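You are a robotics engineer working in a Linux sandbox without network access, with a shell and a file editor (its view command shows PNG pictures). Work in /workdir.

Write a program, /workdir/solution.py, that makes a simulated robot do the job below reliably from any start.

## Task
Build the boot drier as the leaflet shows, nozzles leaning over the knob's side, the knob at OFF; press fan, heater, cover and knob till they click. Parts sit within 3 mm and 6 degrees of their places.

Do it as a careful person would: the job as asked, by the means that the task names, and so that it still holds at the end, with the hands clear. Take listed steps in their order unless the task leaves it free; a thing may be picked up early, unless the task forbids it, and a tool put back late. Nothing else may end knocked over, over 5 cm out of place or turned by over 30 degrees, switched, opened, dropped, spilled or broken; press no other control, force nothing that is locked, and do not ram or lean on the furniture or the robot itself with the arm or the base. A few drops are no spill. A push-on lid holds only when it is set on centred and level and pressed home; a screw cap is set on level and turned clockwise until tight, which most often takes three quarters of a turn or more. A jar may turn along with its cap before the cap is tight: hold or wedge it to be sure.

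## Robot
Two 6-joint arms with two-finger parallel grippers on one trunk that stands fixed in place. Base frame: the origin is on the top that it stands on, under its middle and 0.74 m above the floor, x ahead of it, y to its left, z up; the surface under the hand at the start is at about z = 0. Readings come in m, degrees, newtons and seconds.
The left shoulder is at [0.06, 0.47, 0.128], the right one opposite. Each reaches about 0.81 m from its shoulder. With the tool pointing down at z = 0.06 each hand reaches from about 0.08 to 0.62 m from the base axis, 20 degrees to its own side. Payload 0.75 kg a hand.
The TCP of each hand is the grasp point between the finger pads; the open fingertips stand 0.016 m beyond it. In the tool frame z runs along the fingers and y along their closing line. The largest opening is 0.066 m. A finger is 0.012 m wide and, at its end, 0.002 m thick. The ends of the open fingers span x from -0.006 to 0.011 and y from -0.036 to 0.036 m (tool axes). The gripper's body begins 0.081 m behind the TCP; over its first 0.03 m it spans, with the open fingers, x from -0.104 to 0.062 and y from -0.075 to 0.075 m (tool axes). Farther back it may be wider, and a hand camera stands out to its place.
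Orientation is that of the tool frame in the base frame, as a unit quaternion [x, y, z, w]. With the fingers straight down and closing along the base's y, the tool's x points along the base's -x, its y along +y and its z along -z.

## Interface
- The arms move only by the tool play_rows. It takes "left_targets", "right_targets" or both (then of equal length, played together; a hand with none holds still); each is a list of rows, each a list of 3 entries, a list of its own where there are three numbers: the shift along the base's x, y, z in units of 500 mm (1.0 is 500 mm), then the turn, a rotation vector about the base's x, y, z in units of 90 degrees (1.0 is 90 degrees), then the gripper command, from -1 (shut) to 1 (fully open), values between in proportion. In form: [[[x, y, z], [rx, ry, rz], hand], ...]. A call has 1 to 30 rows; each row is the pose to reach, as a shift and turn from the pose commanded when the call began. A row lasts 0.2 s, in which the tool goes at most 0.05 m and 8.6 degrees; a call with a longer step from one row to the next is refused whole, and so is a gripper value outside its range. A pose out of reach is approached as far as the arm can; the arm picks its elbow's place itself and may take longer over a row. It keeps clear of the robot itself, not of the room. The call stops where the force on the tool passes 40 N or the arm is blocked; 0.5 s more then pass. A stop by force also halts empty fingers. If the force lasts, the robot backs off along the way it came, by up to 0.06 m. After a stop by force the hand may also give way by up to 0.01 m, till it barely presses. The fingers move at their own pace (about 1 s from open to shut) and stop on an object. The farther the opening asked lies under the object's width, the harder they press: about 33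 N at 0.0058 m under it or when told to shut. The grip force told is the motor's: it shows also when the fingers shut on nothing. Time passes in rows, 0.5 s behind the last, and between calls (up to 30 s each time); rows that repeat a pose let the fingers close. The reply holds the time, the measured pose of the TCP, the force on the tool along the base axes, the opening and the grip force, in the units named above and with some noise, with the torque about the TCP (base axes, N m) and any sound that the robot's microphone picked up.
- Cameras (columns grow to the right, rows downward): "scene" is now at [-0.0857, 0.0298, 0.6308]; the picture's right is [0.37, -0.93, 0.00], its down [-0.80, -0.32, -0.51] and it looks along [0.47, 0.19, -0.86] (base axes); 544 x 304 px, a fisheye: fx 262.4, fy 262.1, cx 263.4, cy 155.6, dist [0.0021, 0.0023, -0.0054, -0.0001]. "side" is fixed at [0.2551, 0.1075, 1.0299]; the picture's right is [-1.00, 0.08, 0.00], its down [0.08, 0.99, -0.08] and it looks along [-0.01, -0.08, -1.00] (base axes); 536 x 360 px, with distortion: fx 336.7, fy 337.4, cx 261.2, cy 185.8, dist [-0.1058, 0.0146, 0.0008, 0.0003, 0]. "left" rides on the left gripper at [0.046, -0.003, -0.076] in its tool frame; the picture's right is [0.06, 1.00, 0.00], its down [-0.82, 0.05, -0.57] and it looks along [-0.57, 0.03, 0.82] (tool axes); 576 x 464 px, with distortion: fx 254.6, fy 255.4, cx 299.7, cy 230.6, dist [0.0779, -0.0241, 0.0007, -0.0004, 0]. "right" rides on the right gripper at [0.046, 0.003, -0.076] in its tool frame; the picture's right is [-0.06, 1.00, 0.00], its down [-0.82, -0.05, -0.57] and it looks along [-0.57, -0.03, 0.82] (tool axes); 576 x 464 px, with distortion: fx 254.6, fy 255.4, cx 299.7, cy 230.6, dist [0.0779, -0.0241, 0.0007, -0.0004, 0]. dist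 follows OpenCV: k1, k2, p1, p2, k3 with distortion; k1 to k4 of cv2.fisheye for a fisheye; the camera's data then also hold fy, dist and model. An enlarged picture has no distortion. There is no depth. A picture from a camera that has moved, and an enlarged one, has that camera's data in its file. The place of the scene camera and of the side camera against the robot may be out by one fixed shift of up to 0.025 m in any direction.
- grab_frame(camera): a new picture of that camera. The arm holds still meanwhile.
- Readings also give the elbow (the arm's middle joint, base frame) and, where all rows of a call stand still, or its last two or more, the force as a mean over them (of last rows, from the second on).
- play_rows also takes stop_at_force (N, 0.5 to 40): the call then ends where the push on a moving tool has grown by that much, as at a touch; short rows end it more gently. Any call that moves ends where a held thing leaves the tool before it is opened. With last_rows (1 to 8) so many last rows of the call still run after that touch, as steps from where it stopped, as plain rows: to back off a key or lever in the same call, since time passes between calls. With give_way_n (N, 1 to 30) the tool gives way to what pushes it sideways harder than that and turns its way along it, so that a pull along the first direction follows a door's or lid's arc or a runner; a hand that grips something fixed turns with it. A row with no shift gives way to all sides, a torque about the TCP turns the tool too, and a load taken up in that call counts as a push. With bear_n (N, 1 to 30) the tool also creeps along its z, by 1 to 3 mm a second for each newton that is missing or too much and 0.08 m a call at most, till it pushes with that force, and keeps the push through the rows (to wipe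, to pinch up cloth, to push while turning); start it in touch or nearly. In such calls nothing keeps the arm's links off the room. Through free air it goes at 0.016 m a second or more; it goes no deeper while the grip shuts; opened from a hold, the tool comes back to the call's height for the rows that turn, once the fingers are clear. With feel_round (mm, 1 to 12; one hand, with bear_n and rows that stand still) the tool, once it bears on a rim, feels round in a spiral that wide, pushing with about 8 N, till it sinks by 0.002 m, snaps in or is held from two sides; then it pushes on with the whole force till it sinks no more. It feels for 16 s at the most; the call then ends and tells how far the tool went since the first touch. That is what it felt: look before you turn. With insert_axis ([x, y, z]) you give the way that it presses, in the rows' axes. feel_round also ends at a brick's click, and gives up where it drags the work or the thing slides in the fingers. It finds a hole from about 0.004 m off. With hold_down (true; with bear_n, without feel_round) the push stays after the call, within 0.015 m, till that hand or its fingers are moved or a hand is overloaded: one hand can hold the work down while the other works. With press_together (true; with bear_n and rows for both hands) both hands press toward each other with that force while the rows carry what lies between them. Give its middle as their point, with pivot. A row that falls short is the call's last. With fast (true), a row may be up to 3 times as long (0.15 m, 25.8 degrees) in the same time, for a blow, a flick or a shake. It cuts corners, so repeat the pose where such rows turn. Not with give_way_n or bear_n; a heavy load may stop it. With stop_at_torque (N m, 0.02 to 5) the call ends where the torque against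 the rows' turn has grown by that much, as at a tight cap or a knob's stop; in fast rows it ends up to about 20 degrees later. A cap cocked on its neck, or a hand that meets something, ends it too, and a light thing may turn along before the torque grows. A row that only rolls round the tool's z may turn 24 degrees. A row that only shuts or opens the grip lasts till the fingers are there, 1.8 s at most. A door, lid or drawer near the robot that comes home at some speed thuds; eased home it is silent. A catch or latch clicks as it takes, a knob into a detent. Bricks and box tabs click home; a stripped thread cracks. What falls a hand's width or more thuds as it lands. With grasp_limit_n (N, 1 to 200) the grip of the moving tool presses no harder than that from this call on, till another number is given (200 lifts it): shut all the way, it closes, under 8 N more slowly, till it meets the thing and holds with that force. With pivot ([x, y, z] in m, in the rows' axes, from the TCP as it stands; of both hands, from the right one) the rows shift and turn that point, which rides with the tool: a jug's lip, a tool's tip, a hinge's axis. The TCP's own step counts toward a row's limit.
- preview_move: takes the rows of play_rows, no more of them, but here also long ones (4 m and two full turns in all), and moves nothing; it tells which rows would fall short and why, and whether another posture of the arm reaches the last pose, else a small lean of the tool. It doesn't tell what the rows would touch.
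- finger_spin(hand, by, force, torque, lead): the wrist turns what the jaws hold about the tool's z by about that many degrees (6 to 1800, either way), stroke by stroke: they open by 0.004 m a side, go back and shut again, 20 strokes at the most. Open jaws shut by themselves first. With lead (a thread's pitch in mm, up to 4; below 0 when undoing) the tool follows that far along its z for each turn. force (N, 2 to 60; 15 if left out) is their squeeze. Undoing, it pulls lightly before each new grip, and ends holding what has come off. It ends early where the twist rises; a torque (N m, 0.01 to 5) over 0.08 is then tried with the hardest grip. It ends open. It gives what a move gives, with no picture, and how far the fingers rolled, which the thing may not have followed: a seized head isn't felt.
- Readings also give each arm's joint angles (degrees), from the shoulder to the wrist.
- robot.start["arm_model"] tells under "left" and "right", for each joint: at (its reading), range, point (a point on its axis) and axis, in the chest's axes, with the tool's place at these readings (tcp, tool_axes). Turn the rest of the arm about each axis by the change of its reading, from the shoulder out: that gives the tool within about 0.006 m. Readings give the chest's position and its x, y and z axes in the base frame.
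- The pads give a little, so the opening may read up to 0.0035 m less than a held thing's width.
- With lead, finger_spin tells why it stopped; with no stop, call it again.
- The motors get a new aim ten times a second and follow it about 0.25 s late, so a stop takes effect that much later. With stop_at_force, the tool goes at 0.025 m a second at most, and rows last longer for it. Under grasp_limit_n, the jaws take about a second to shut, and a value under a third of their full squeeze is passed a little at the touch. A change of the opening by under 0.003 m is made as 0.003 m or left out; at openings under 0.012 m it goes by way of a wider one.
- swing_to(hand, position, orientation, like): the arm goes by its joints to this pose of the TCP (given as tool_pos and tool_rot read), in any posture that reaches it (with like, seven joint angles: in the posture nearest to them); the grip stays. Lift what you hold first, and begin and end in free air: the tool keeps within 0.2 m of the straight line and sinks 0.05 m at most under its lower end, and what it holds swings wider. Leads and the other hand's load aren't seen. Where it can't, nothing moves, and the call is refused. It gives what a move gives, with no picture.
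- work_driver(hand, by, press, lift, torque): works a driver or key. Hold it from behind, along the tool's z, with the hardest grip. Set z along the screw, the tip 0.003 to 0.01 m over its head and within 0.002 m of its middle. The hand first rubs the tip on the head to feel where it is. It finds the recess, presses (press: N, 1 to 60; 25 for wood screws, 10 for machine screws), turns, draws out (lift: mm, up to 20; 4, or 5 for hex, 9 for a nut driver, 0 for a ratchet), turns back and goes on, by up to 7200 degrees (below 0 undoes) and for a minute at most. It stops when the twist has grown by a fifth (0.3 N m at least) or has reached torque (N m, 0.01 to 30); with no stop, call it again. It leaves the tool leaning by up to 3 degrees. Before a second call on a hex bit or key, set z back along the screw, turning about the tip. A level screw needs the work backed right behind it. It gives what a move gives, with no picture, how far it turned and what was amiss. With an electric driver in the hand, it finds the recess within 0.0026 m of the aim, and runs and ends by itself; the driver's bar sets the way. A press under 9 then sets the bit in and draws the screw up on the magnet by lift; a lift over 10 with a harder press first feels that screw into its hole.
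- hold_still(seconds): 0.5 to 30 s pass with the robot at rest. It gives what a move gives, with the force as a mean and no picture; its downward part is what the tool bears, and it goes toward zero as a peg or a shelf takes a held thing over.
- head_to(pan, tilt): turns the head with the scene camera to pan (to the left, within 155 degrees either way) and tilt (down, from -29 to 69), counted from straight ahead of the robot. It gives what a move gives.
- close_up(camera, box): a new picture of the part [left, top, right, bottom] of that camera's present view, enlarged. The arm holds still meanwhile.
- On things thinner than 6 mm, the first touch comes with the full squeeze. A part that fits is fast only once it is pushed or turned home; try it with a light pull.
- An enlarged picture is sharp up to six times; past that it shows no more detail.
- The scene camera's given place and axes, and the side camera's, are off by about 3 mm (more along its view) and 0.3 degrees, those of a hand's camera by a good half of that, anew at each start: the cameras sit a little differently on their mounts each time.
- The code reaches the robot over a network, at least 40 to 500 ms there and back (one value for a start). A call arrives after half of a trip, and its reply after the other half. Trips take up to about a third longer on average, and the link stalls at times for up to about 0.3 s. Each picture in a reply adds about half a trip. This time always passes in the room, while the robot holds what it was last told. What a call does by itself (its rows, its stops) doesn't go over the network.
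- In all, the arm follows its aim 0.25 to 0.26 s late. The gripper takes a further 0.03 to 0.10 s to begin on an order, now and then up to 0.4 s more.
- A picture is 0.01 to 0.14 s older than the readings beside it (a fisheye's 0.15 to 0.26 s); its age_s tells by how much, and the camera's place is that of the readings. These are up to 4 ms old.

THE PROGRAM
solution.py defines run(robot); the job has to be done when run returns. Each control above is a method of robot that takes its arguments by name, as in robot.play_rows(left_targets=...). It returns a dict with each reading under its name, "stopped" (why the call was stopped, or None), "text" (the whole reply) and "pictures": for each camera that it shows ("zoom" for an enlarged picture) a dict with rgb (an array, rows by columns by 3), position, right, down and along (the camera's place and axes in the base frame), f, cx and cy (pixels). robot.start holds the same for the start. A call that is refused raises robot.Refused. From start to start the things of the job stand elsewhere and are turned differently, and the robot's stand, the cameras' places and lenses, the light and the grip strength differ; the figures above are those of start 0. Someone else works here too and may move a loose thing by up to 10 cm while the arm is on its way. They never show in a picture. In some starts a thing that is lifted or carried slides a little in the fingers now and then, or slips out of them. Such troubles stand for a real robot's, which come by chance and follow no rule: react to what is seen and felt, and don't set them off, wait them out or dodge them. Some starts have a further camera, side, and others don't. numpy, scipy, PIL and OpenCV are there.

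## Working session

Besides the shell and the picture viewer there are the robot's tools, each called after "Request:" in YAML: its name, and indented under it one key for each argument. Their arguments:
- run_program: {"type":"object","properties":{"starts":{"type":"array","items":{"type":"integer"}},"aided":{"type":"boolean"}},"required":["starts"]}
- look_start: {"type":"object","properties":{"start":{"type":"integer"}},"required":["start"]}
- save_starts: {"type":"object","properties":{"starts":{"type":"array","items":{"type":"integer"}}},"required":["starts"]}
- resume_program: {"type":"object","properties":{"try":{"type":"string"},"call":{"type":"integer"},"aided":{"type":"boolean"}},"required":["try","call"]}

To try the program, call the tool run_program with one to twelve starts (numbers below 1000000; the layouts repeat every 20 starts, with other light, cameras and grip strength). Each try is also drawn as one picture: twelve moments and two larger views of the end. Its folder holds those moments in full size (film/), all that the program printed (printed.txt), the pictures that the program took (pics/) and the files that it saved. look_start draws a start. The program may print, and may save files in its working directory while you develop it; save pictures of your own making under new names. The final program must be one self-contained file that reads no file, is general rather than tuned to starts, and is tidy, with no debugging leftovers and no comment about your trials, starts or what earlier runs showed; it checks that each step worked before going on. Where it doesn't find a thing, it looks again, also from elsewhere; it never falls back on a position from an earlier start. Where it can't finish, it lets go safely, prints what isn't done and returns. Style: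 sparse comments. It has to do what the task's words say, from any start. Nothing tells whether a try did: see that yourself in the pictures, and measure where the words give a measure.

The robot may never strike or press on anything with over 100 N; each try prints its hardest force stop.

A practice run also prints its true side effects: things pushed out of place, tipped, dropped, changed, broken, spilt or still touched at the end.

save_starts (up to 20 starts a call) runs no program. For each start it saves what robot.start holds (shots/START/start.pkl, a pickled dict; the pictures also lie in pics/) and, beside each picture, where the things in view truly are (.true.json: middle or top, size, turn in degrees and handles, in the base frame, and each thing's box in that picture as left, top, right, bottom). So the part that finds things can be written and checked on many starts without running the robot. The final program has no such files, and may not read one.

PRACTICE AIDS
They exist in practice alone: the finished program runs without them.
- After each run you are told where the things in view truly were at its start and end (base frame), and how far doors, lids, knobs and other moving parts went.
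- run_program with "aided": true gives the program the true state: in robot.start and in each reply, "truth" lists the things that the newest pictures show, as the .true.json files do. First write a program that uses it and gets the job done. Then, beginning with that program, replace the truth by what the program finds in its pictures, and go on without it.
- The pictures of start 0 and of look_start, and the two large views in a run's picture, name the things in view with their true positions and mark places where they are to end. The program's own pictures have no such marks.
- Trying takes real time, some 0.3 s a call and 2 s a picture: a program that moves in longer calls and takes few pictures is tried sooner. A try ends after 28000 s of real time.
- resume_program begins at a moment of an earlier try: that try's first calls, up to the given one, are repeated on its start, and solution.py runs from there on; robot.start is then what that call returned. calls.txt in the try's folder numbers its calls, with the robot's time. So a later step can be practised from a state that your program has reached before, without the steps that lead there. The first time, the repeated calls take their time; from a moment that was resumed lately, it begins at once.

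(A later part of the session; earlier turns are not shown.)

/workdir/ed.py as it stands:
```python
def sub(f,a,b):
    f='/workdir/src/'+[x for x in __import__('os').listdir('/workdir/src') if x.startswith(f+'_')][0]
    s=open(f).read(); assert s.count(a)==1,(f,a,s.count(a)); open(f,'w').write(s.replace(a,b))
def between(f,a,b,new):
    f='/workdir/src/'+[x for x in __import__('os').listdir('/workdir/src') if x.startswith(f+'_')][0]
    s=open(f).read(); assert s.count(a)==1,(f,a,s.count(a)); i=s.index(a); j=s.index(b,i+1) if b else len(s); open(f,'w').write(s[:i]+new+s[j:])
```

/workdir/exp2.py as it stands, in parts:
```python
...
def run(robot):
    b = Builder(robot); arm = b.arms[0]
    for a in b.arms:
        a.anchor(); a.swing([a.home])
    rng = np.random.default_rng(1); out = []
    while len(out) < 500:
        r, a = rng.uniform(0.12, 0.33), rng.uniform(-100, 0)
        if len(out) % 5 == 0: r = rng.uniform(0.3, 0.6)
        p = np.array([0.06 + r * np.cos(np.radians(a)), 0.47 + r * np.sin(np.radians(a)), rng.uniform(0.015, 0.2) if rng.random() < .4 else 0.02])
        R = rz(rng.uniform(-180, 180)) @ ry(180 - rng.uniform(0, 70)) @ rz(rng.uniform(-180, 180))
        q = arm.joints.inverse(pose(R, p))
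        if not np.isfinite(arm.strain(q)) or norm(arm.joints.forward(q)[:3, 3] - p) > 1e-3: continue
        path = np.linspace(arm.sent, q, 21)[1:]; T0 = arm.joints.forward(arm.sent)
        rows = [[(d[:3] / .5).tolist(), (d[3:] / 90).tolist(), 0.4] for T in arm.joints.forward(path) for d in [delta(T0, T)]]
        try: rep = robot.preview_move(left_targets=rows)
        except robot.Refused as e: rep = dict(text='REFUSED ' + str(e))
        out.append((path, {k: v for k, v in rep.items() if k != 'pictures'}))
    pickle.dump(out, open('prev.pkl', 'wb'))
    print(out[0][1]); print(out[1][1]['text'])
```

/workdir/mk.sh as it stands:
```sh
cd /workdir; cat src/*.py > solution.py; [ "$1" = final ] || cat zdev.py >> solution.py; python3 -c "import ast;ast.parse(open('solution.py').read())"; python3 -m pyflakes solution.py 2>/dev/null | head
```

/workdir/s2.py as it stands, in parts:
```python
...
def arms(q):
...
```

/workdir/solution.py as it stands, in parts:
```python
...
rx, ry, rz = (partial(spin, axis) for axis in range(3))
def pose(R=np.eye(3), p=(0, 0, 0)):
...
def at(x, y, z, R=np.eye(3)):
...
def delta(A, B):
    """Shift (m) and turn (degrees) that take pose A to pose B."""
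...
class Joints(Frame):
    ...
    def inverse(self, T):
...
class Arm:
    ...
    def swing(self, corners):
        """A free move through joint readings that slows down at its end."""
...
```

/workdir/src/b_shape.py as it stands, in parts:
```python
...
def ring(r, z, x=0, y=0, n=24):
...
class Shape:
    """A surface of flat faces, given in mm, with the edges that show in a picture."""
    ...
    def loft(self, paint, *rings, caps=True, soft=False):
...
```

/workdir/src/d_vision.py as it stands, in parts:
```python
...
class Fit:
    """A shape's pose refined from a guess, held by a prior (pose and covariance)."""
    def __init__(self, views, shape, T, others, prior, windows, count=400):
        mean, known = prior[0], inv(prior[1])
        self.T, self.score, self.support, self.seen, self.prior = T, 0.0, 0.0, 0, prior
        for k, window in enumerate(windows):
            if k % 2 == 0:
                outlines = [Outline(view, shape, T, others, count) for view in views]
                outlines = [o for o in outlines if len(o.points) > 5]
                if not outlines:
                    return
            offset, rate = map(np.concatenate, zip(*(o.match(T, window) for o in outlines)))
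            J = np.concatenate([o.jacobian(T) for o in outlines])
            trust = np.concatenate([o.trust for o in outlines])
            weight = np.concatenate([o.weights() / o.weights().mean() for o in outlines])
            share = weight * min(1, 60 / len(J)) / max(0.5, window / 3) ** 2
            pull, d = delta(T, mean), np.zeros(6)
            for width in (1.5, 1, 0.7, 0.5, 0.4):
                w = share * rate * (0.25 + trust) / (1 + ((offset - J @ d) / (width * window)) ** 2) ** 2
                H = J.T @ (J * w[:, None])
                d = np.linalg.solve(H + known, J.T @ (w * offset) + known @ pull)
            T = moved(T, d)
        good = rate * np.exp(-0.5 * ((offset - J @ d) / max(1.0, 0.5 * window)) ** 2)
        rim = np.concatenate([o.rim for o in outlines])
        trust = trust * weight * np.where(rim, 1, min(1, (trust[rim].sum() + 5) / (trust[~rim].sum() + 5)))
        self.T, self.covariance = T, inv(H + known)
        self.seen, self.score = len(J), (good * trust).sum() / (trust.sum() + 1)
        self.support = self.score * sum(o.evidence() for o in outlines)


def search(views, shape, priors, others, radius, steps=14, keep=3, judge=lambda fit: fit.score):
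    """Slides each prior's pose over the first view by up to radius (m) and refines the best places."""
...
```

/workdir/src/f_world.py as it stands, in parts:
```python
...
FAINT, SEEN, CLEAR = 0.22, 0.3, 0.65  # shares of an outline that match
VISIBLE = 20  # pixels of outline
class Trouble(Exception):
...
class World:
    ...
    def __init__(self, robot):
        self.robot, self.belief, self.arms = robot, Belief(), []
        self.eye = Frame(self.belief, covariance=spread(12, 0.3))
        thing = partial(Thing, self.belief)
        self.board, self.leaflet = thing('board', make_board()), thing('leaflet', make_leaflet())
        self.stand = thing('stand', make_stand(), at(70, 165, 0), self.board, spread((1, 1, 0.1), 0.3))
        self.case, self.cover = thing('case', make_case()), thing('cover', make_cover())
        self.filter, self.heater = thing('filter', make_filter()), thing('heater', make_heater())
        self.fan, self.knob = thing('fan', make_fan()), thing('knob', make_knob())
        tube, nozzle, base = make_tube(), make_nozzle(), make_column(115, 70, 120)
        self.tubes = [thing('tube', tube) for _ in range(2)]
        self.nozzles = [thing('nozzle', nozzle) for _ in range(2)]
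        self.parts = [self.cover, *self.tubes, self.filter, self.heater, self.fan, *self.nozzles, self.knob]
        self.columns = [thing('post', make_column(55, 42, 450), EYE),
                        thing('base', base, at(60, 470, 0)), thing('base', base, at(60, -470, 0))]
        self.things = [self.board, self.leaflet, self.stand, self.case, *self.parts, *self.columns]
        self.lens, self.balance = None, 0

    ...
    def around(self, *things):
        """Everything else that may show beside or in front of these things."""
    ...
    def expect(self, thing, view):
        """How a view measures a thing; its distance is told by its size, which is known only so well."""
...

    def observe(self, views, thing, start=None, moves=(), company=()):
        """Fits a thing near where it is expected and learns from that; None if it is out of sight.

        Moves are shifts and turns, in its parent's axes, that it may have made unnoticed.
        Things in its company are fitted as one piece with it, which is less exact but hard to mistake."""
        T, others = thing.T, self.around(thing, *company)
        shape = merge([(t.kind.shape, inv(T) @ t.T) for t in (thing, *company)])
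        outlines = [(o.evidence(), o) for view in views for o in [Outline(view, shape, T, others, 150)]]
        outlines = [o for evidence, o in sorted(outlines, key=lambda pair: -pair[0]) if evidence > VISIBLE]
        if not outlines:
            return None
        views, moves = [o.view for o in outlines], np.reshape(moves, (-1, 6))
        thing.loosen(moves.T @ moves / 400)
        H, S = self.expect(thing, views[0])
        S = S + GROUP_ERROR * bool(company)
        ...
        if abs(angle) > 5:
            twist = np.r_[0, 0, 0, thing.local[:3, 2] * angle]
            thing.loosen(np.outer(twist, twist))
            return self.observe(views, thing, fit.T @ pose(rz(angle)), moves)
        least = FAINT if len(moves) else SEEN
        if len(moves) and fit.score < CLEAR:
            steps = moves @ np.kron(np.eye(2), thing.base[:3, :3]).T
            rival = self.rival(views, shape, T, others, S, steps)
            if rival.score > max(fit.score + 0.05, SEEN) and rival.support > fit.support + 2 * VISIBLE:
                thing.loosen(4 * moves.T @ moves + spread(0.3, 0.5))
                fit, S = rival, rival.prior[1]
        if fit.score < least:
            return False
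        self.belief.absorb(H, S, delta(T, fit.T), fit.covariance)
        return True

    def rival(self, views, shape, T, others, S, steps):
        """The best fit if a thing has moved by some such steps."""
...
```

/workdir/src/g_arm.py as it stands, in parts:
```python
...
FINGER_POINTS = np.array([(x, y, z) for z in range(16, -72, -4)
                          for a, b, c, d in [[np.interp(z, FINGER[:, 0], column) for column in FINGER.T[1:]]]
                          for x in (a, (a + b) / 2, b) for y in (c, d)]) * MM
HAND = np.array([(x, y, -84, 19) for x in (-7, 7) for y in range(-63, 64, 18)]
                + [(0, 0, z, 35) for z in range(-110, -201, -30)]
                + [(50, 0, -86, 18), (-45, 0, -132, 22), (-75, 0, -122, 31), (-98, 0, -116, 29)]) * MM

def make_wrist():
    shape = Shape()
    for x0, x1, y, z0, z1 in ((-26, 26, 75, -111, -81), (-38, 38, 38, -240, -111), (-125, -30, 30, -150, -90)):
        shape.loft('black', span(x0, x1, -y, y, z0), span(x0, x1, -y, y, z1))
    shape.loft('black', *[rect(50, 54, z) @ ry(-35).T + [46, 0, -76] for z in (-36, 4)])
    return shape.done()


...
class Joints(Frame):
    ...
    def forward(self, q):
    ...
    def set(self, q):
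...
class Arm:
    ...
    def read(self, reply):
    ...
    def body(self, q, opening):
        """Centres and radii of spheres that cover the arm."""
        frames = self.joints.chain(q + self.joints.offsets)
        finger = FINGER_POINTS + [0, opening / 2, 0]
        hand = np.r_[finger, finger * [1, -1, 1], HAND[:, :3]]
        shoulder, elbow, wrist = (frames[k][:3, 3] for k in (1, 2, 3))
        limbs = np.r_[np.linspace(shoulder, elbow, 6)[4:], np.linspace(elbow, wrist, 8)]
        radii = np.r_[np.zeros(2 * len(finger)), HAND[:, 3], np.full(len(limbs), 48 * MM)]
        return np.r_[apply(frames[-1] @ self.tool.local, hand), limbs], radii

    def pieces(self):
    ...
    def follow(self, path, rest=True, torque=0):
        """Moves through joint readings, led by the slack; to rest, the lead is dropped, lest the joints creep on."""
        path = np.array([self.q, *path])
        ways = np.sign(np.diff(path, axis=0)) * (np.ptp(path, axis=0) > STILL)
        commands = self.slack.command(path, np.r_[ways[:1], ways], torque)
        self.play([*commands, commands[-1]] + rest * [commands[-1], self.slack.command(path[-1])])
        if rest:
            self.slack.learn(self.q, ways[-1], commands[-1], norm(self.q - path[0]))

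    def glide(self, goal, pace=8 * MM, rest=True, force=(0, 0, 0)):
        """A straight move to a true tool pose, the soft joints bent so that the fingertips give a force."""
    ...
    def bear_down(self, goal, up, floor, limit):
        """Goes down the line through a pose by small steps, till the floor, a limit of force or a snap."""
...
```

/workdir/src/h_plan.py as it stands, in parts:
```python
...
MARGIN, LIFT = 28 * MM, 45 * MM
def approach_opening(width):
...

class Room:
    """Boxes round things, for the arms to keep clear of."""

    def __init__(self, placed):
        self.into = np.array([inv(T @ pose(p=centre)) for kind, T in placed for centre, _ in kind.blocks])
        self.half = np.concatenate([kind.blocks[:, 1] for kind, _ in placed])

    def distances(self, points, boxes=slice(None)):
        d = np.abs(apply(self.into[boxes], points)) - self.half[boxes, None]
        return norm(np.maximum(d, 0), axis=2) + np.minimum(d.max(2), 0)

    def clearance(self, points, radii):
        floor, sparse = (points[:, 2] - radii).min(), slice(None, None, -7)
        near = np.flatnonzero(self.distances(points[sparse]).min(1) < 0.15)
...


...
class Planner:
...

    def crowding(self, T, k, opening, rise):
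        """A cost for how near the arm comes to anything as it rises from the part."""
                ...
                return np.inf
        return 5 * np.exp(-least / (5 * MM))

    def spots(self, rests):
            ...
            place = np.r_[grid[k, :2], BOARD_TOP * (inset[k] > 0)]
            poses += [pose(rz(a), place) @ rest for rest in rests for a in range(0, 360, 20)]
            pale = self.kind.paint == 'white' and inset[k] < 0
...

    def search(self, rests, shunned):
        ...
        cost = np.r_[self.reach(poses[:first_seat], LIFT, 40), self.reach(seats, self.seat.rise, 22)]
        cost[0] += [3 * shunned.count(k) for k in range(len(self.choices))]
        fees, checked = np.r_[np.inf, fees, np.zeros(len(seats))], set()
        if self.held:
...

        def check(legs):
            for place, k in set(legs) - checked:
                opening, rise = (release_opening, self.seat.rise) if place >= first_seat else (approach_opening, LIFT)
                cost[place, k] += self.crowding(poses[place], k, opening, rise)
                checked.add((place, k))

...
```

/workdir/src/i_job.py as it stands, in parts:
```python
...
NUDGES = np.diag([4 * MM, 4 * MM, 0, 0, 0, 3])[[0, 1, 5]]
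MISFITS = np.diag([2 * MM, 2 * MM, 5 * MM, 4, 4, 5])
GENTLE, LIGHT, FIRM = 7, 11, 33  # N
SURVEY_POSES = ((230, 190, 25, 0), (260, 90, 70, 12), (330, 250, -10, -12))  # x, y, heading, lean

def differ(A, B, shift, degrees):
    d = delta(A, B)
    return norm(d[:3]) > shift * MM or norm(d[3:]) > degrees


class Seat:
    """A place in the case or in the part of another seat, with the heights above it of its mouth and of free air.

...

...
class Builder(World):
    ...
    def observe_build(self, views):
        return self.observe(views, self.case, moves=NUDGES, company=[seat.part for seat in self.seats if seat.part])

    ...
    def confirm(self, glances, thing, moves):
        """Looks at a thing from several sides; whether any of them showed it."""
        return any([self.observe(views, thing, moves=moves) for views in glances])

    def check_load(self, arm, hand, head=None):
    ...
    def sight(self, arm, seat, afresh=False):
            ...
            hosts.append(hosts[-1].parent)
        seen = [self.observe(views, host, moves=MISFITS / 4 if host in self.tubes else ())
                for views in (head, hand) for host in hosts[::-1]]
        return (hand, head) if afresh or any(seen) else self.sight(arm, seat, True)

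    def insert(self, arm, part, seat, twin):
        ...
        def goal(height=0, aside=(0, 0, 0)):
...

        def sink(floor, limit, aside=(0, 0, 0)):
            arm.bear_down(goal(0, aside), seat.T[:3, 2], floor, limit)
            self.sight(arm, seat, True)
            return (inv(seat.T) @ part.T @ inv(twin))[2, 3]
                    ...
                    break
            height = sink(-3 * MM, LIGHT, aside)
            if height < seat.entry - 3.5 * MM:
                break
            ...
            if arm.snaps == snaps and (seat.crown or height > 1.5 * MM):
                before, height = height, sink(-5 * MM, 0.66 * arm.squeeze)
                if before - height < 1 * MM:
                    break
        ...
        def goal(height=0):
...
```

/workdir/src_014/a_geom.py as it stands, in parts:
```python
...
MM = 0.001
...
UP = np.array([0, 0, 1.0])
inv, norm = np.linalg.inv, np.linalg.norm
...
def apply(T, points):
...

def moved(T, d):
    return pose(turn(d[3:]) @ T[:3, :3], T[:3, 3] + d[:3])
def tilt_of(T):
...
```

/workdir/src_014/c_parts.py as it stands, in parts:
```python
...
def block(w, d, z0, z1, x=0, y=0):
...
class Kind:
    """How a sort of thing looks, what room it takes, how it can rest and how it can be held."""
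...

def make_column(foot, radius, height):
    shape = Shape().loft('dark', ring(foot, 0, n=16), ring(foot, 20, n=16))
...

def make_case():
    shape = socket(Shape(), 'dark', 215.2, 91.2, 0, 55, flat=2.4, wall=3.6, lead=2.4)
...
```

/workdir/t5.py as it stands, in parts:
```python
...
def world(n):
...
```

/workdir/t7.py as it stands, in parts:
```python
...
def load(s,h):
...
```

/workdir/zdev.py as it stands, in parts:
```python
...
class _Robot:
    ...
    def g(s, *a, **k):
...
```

```bash
cd /workdir && cat > p3.py <<'E'
exec(open('dev.py').read())
good,bad=pickle.load(open('gb.pkl','rb')); w=Builder(_R); arm=w.arms[0]
good=good[good[:,2]>135]; bad=np.r_[bad[bad[:,2]>125],[[-82.7,-31.9,159.9,47,47,88.4]]]
def pts(q):
    T=arm.joints.forward(q); return apply(T,HAND[:,:3])-[.06,.47,0]
G,B=pts(good),pts(bad)
def cyl(P,R,H,sel):
    d=np.stack([norm(P[...,:2],axis=-1)-R,P[...,2]-H],-1); return ((norm(np.maximum(d,0),axis=-1)+np.minimum(d.max(-1),0))-HAND[:,3])[:,sel].min(1)
for name,sel in(('all',slice(None)),('nomotor',slice(0,21))):
  for H in(.08,.1,.12,.14,.16,.18):
    b=cyl(B,0,H,sel); g=cyl(G,0,H,sel); th=np.sort(b)[[-1,-3,-5,-10]]
    print(name,H,(th*1e3).round(),[(g<t).sum() for t in th],len(g),'fail case',(b[-1]*1e3).round())
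b=cyl(B,0,.14,slice(None))
for i in np.argsort(-b)[:14]: print(bad[i].round(),(b[i]*1e3).round(),(arm.joints.forward(bad[i])[:3,3]*1e3).round(), 180-tilt_of(arm.joints.forward(bad[i])).round())
E
python3 p3.py | sed 's/np\.[a-z]*64//g'
```

```text
all 0.08 [275. 155. 120. 117.] [(1304), (599), (150), (125)] 1304 fail case 82.0
all 0.1 [270. 149. 114. 109.] [(1304), (659), (169), (118)] 1304 fail case 80.0
all 0.12 [266. 146. 113. 106.] [(1304), (744), (225), (151)] 1304 fail case 79.0
all 0.14 [264. 145. 113. 106.] [(1304), (814), (289), (195)] 1304 fail case 79.0
all 0.16 [263. 145. 113. 106.] [(1304), (856), (365), (250)] 1304 fail case 79.0
all 0.18 [262. 145. 113. 106.] [(1304), (874), (410), (303)] 1304 fail case 79.0
nomotor 0.08 [275. 169. 155. 138.] [(1304), (769), (545), (291)] 1304 fail case 123.0
nomotor 0.1 [270. 162. 150. 134.] [(1304), (820), (616), (353)] 1304 fail case 116.0
nomotor 0.12 [266. 155. 146. 130.] [(1304), (836), (685), (398)] 1304 fail case 112.0
nomotor 0.14 [264. 155. 145. 130.] [(1304), (883), (754), (503)] 1304 fail case 111.0
nomotor 0.16 [263. 155. 143. 130.] [(1304), (918), (770), (575)] 1304 fail case 108.0
nomotor 0.18 [262. 155. 139. 127.] [(1304), (933), (730), (570)] 1304 fail case 103.0
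[-112.   12.  132.   78.   32. -168.] 264.0 [14. 78. 20.] 42.0
[-57.  17. 131.   8.  89.  27.] 167.0 [160. 369.  33.] 57.0
[-20.   6. 134.   3.  81.  54.] 145.0 [204. 429.  39.] 42.0
[-10.  14. 135. -17.  83. -82.] 139.0 [182. 389.  29.] 54.0
[  2.  -7. 145. -34.  80.  -1.] 113.0 [186. 364.  74.] 48.0
[-26.  -3. 144. -15.  69.  85.] 110.0 [164. 364.  30.] 32.0
[-19. -19. 149.   6.  58.  40.] 108.0 [218. 436.  42.] 10.0
[-99.  -5. 144.  25.  72.  69.] 108.0 [117. 316.  48.] 36.0
[-117.    7.  147.   39.   78.   -9.] 107.0 [120. 316.  45.] 58.0
[-80.   2. 143.  32.  82.  40.] 106.0 [184. 368.  61.] 53.0
[ 37.  11. 153. -62.  74.  14.] 105.0 [262. 412.  46.] 67.0
[-130.  -12.  159.   52.   47.  -60.] 105.0 [ 46. 275.  20.] 35.0
[-51. -13. 149.  22.  55. -94.] 105.0 [213. 379.  31.] 20.0
[-70.   3. 152.  48.  74. -90.] 105.0 [230. 418.  48.] 58.0
```

```bash
cd /workdir && python3 - <<'E'
s=open('exp2.py').read()
s=s.replace("        R = rz(rng","        r, a = rng.uniform(0.11, 0.24), np.radians(rng.uniform(-60, 70)); p[:2] = r * np.cos(a), r * np.sin(a)\n        R = rz(rng")
s=s.replace("    rng = np","    arm.swing([arm.joints.inverse(at(300, 50, 260, rz(-40) @ ry(180)))])\n    rng = np").replace('< 500','< 700')
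s=s.replace("        path =","        if norm(delta(arm.joints.forward(arm.sent), pose(R, p))[3:]) > 165: continue\n        path =")
s=s.replace("print(out[0][1]); print(out[1][1]['text'])","")
open('exp3.py','w').write(s)
E
cat src/*.py exp3.py > solution.py
```

```text
(no output)
```

Request:
run_program:
  starts: [1]

```text
start 1: the program ran to its end; ended at 68 s after 705 calls; force stops 0; side effects: none; picture: runs/018_start1/film.png
truly, at the start (base frame, m): drier case middle [0.32, 0.025, 0.034], turned -90.0 degrees; air filter middle [0.41, 0.19, 0.024], turned -90.0 degrees; air tube middle [0.447, -0.257, 0.061], turned 94.0 degrees; toe nozzle middle [0.371, 0.307, 0.04], turned 78.0 degrees; air tube middle [0.208, -0.04, 0.061], turned -78.0 degrees; toe nozzle middle [0.296, -0.273, 0.04], turned 74.0 degrees; fan wheel middle [0.318, 0.195, 0.021], turned 149.0 degrees; heater block middle [0.269, 0.298, 0.015], turned -180.0 degrees; drier cover middle [0.34, -0.165, 0.022], turned 0.0 degrees; timer knob middle [0.195, 0.311, 0.013], turned -142.0 degrees; drier kit board middle [0.34, 0.025, 0.008], turned -90.0 degrees; drier leaflet middle [0.603, 0.022, 0.133], turned -92.0 degrees
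truly, at the end (base frame, m): drier case middle [0.32, 0.025, 0.034], turned -90.0 degrees; air filter middle [0.41, 0.19, 0.024], turned -90.0 degrees; air tube middle [0.447, -0.257, 0.061], turned 94.0 degrees; toe nozzle middle [0.371, 0.307, 0.04], turned 78.0 degrees; air tube middle [0.208, -0.04, 0.061], turned -78.0 degrees; toe nozzle middle [0.296, -0.273, 0.04], turned 74.0 degrees; fan wheel middle [0.318, 0.195, 0.021], turned 149.0 degrees; heater block middle [0.269, 0.298, 0.015], turned -180.0 degrees; drier cover middle [0.34, -0.165, 0.022], turned 0.0 degrees; timer knob middle [0.195, 0.311, 0.013], turned -142.0 degrees; drier kit board middle [0.34, 0.025, 0.008], turned -90.0 degrees; drier leaflet middle [0.603, 0.022, 0.133], turned -92.0 degrees
```

```bash
cd /workdir && bash mk.sh && cat > p4.py <<'E'
exec(open('dev.py').read())
import collections,re
D=pickle.load(open('runs/018_start1/prev.pkl','rb'))
w=Builder(_R); arm=w.arms[0]
good,bad=[],[]
c=collections.Counter()
for p,r in D:
    m=re.search(r'\(row (\d+): ([^;]*);',r['text'])
    n=int(m.group(1))-1 if m else 20
    good+=list(p[max(n-6,0):n])
    if m: c[m.group(2)[:25]]+=1
    if m and 'would meet' in m.group(2): bad.append(p[n])
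print(c)
def f(q):
    P,r=arm.body(q,0.046); d=norm(P[:,:2],axis=1)-r; k=d.argmin(); n=2*len(FINGER_POINTS); return d[k]*1e3,(k-n if k>=n else -1),P[k,2]*1e3
G=np.array([f(q) for q in good]); B=np.array([f(q) for q in bad])
print('bad',np.percentile(B[:,0],[0,10,25,50,75,90,97,100]).round())
print([(t,(G[:,0]<t).sum(),(B[:,0]>t).sum()) for t in range(30,110,8)],len(G),len(B))
for k in sorted(set(B[:,1])):
    s=B[B[:,1]==k]; g=G[G[:,1]==k]; print(int(k),len(s),'bad max',np.sort(s[:,0])[-4:].round(),'z',s[np.argsort(s[:,0])[-4:],2].round(),'good min',np.sort(g[:,0])[:3].round())
E
python3 p4.py | sed 's/np\.[a-z]*64//g'
```

```text
Counter({'the arm would meet the ro': 87, 'joint 6 at its end (1 is ': 33, 'the arm is stretched': 8, 'joint 2 at its end (1 is ': 6, 'joint 4 at its end (1 is ': 2, "the arm can't take that p": 1})
bad [-47. -29. -22.  -6.  12.  23.  43.  54.]
[(30, (418), (6)), (38, (545), (4)), (46, (712), (1)), (54, (899), (0)), (62, (1090), (0)), (70, (1314), (0)), (78, (1556), (0)), (86, (1807), (0)), (94, (2047), (0)), (102, (2306), (0))] 4200 87
-1 1 bad max [33.] z [179.] good min [12. 12. 15.]
8 1 bad max [12.] z [118.] good min [ 9. 16. 24.]
15 2 bad max [33. 54.] z [125. 119.] good min [35. 36. 47.]
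18 1 bad max [-22.] z [237.] good min []
22 3 bad max [13. 17. 23.] z [101. 142. 148.] good min [21. 24. 31.]
23 22 bad max [22. 29. 41. 46.] z [72. 57. 65. 24.] good min [-9. -5.  2.]
30 2 bad max [-22.  10.] z [211. 183.] good min [-11.  -6.   2.]
31 13 bad max [-10.  -6.  -5.  10.] z [203. 191. 147. 202.] good min [-25. -21. -19.]
32 12 bad max [-3. -1.  0. 15.] z [193. 230. 236. 227.] good min [-27. -25. -19.]
33 30 bad max [23. 24. 28. 46.] z [197. 162. 168. 156.] good min [-42. -41. -35.]
```

```bash
cd /workdir && cp -r src src_016 && cat > e4.py <<'E'
from ed import *
between('c','def make_column','def make_case','''def make_column(foot, radius, height, berth):
    """A part of the robot's stand, with the berth that the arms give it."""
    shape = Shape().loft('dark', ring(foot, 0, n=16), ring(foot, 20, n=16))
    shape.loft('dark', ring(radius, 20, n=8), ring(radius, 120, n=8))
    sizes = ((2, 0.85), (1.5, 1.5), (0.85, 2))
    return Kind(shape, 'dark', [block(w * r, d * r, 0, h) for r, h in ((foot + 12, 22), (berth, height)) for w, d in sizes])


''')
sub('f','make_column(115, 70, 120)','make_column(115, 70, 130, 106)')
sub('f','make_column(55, 42, 450)','make_column(50, 42, 450, 44)')
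sub('f','moves=(), company=()):','moves=(), company=(), witness=()):')
sub('f','''may have made unnoticed.
''','''may have made unnoticed; the witness,
        views from elsewhere, has a say in whether it did.
''')
sub('f','''            if rival.score > max(fit.score + 0.05, SEEN) and rival.support > fit.support + 2 * VISIBLE:
''','''            if rival.score > max(fit.score + 0.05, SEEN) and backing(rival) > backing(fit) + 2 * VISIBLE:
''')
sub('f','''        T, others = thing.T, self.around(thing, *company)
''','''        def backing(fit):
            return fit.support + sum(Fit([view], shape, fit.T, others, (fit.T, self.expect(thing, view)[1] + fit.covariance),
                                         (6, 4.5, 3, 2.5, 2, 1.5)).support for view in witness)

        T, others = thing.T, self.around(thing, *company)
''')
sub('d','self.T, self.score, self.support, self.seen, self.prior = T, 0.0, 0.0, 0, prior','self.T, self.covariance, self.prior, self.score, self.support, self.seen = T, prior[1], prior, 0, 0, 0')
sub('i','''        """Looks at a thing from several sides; whether any of them showed it."""
        return any([self.observe(views, thing, moves=moves) for views in glances])
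''','''        """Looks at a thing from two sides; whether either of them showed it."""
        return any([self.observe(views, thing, moves=moves, witness=other) for views, other in (glances, glances[::-1])])
''')
sub('i','''MISFITS = np.diag([2 * MM, 2 * MM, 5 * MM, 4, 4, 5])
''','''ROCKING = np.r_[NUDGES, np.diag([0, 0, 1 * MM, 0.8, 0.8, 0])[2:5]]
MISFITS = np.diag([0, 0, 5 * MM, 3, 3, 0])[2:5]
''')
sub('i','self.case, moves=NUDGES, company','self.case, moves=ROCKING, company')
sub('i','''        seen = [self.observe(views, host, moves=MISFITS / 4 if host in self.tubes else ())
                for views in (head, hand) for host in hosts[::-1]]
''','''        seen = [self.observe(views, host) for views in (head, hand) for host in hosts[::-1]]
''')
sub('i','''        def sink(floor, limit, aside=(0, 0, 0)):
            arm.bear_down(goal(0, aside), seat.T[:3, 2], floor, limit)
''','''        def sink(line, floor, limit):
            arm.bear_down(line, seat.T[:3, 2], floor, limit)
''')
sub('i','''            height = sink(-3 * MM, LIGHT, aside)
''','''            centre = inv(seat.T) @ goal()
            height = sink(goal(0, aside), -3 * MM, LIGHT)
''')
sub('i','''                before, height = height, sink(-5 * MM, 0.66 * arm.squeeze)
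''','''                floor = (inv(seat.T) @ arm.tool.T - centre)[2, 3] - height - 5 * MM
                before, height = height, sink(seat.T @ centre, floor, 0.66 * arm.squeeze)
''')
sub('g','''        if rest:
            self.slack.learn''','''        if rest:
            if differ(self.joints.forward(self.q), self.joints.forward(path[-1]), 15, 5):
                raise Trouble(f"the {self.name} arm doesn't get there")
            self.slack.learn''')
between('i','def differ','class Seat','')
sub('a','def moved(','''def differ(A, B, shift, degrees):
    d = delta(A, B)
    return norm(d[:3]) > shift * MM or norm(d[3:]) > degrees


def moved(''')
sub('g','''        finger = FINGER_POINTS + [0, opening / 2, 0]
        hand = np.r_[finger, finger * [1, -1, 1], HAND[:, :3]]
''','''        points, radii = hand_spheres(opening)
''')
sub('g','''        radii = np.r_[np.zeros(2 * len(finger)), HAND[:, 3], np.full(len(limbs), 48 * MM)]
        return np.r_[apply(frames[-1] @ self.tool.local, hand), limbs], radii
''','''        return np.r_[apply(frames[-1] @ self.tool.local, points), limbs], np.r_[radii, np.full(len(limbs), 48 * MM)]
''')
sub('g','def make_wrist():','''def hand_spheres(opening):
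    finger = FINGER_POINTS + [0, opening / 2, 0]
    return np.r_[finger, finger * [1, -1, 1], HAND[:, :3]], np.r_[np.zeros(2 * len(finger)), HAND[:, 3]]


def make_wrist():''')
sub('h','''    def crowding(self''','''    def cramped(self, rest):
        """A cost that rules out the grasps that won't do wherever the part rests this way."""
        itself, costs = Room([(self.kind, rest)]), np.zeros(len(self.grasps))
        for k, (grasp, width) in enumerate(self.kind.grasps):
            points, radii = hand_spheres(approach_opening(width))
            points = apply(rest @ grasp, points)
            rising = (itself.distances(points + UP * height) for height in np.arange(0, LIFT, 12 * MM))
            if (points[:, 2] - radii).min() < 1 * MM or any((distances < radii).any() for distances in rising):
                costs[k] = np.inf
        return np.tile(costs, len(self.world.arms))

    def crowding(self''')
sub('h','''        cost[0] += [3''','''        for i, rest in enumerate(rests):
            cost[1 + i:first_seat:len(rests)] += self.cramped(rest)
        cost[0] += [3''')
sub('h','for rest in rests for a in range(0, 360, 20)]','for a in range(0, 360, 20) for rest in rests]')
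E
python3 e4.py && bash mk.sh && python3 p1.py 2>&1 | tail -8 | cut -c1-200
```

```text
196 29 [(np.int64(1), 'left', 0.018000000000000002, np.float64(1.8), np.float64(2.4)), (np.int64(2), 'left', 0.018000000000000002, np.float64(0.9), np.float64(2.2)), (np.int64(3), 'left', 0.0180000000
196 28 [(np.int64(1), 'left', 0.018000000000000002, np.float64(2.7), np.float64(2.4)), (np.int64(2), 'left', 0.018000000000000002, np.float64(1.5), np.float64(2.2)), (np.int64(3), 'left', 0.0180000000
(inf, None) 0.020287752151489258
(inf, None) 0.930067777633667
(np.float64(21.535010796322045), (np.int64(192), array([[-0.  , -0.98, -0.17,  0.46],
       [ 0.  , -0.17,  0.98,  0.4 ],
       [-1.  ,  0.  ,  0.  ,  0.01],
       [ 0.  ,  0.  ,  0.  ,  1.  ]]), np.False_)) 41.52899479866028
```

```bash
cd /workdir && cat > e5.py <<'E'
from ed import *
between('h','    def cramped(self','    def crowding(self','''    def cramped(self, rest):
        """The least crowding of each choice, wherever the part rests this way."""
        itself, costs = Room([(self.kind, rest)]), np.zeros(len(self.grasps))
        for k, (grasp, width) in enumerate(self.kind.grasps):
            points, radii = hand_spheres(approach_opening(width))
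            points = apply(rest @ grasp, points)
            least = (points[:, 2] - radii).min()
            rising = (itself.distances(points + UP * height) for height in np.arange(0, LIFT, 12 * MM))
            costs[k] = np.inf if least < 1 * MM or any((d < radii).any() for d in rising) else closeness(least)
        return np.tile(costs, len(self.world.arms))

''')
sub('h','return 5 * np.exp(-least / (5 * MM))','return closeness(least)')
sub('h','class Room:','''def closeness(clearance):
    return 5 * np.exp(-clearance / (5 * MM))


class Room:''')
sub('h','''        for i, rest in enumerate(rests):
            cost[1 + i:first_seat:len(rests)] += self.cramped(rest)
''','')
sub('h','''
        def check(legs):''','''        bare = cost.copy()
        for i, rest in enumerate(rests):
            cost[1 + i:first_seat:len(rests)] += self.cramped(rest)

        def check(legs):''')
sub('h','cost[place, k] += self.crowding(','cost[place, k] = bare[place, k] + self.crowding(')
E
python3 e5.py && bash mk.sh && python3 p1.py 2>&1 | tail -6 | cut -c1-200
```

```text
(inf, None) 0.019934654235839844
(inf, None) 0.9339690208435059
(np.float64(21.535010796322045), (np.int64(192), array([[-0.  , -0.98, -0.17,  0.46],
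       [ 0.  , -0.17,  0.98,  0.4 ],
       [-1.  ,  0.  ,  0.  ,  0.01],
       [ 0.  ,  0.  ,  0.  ,  1.  ]]), np.False_)) 1.4284124374389648
```

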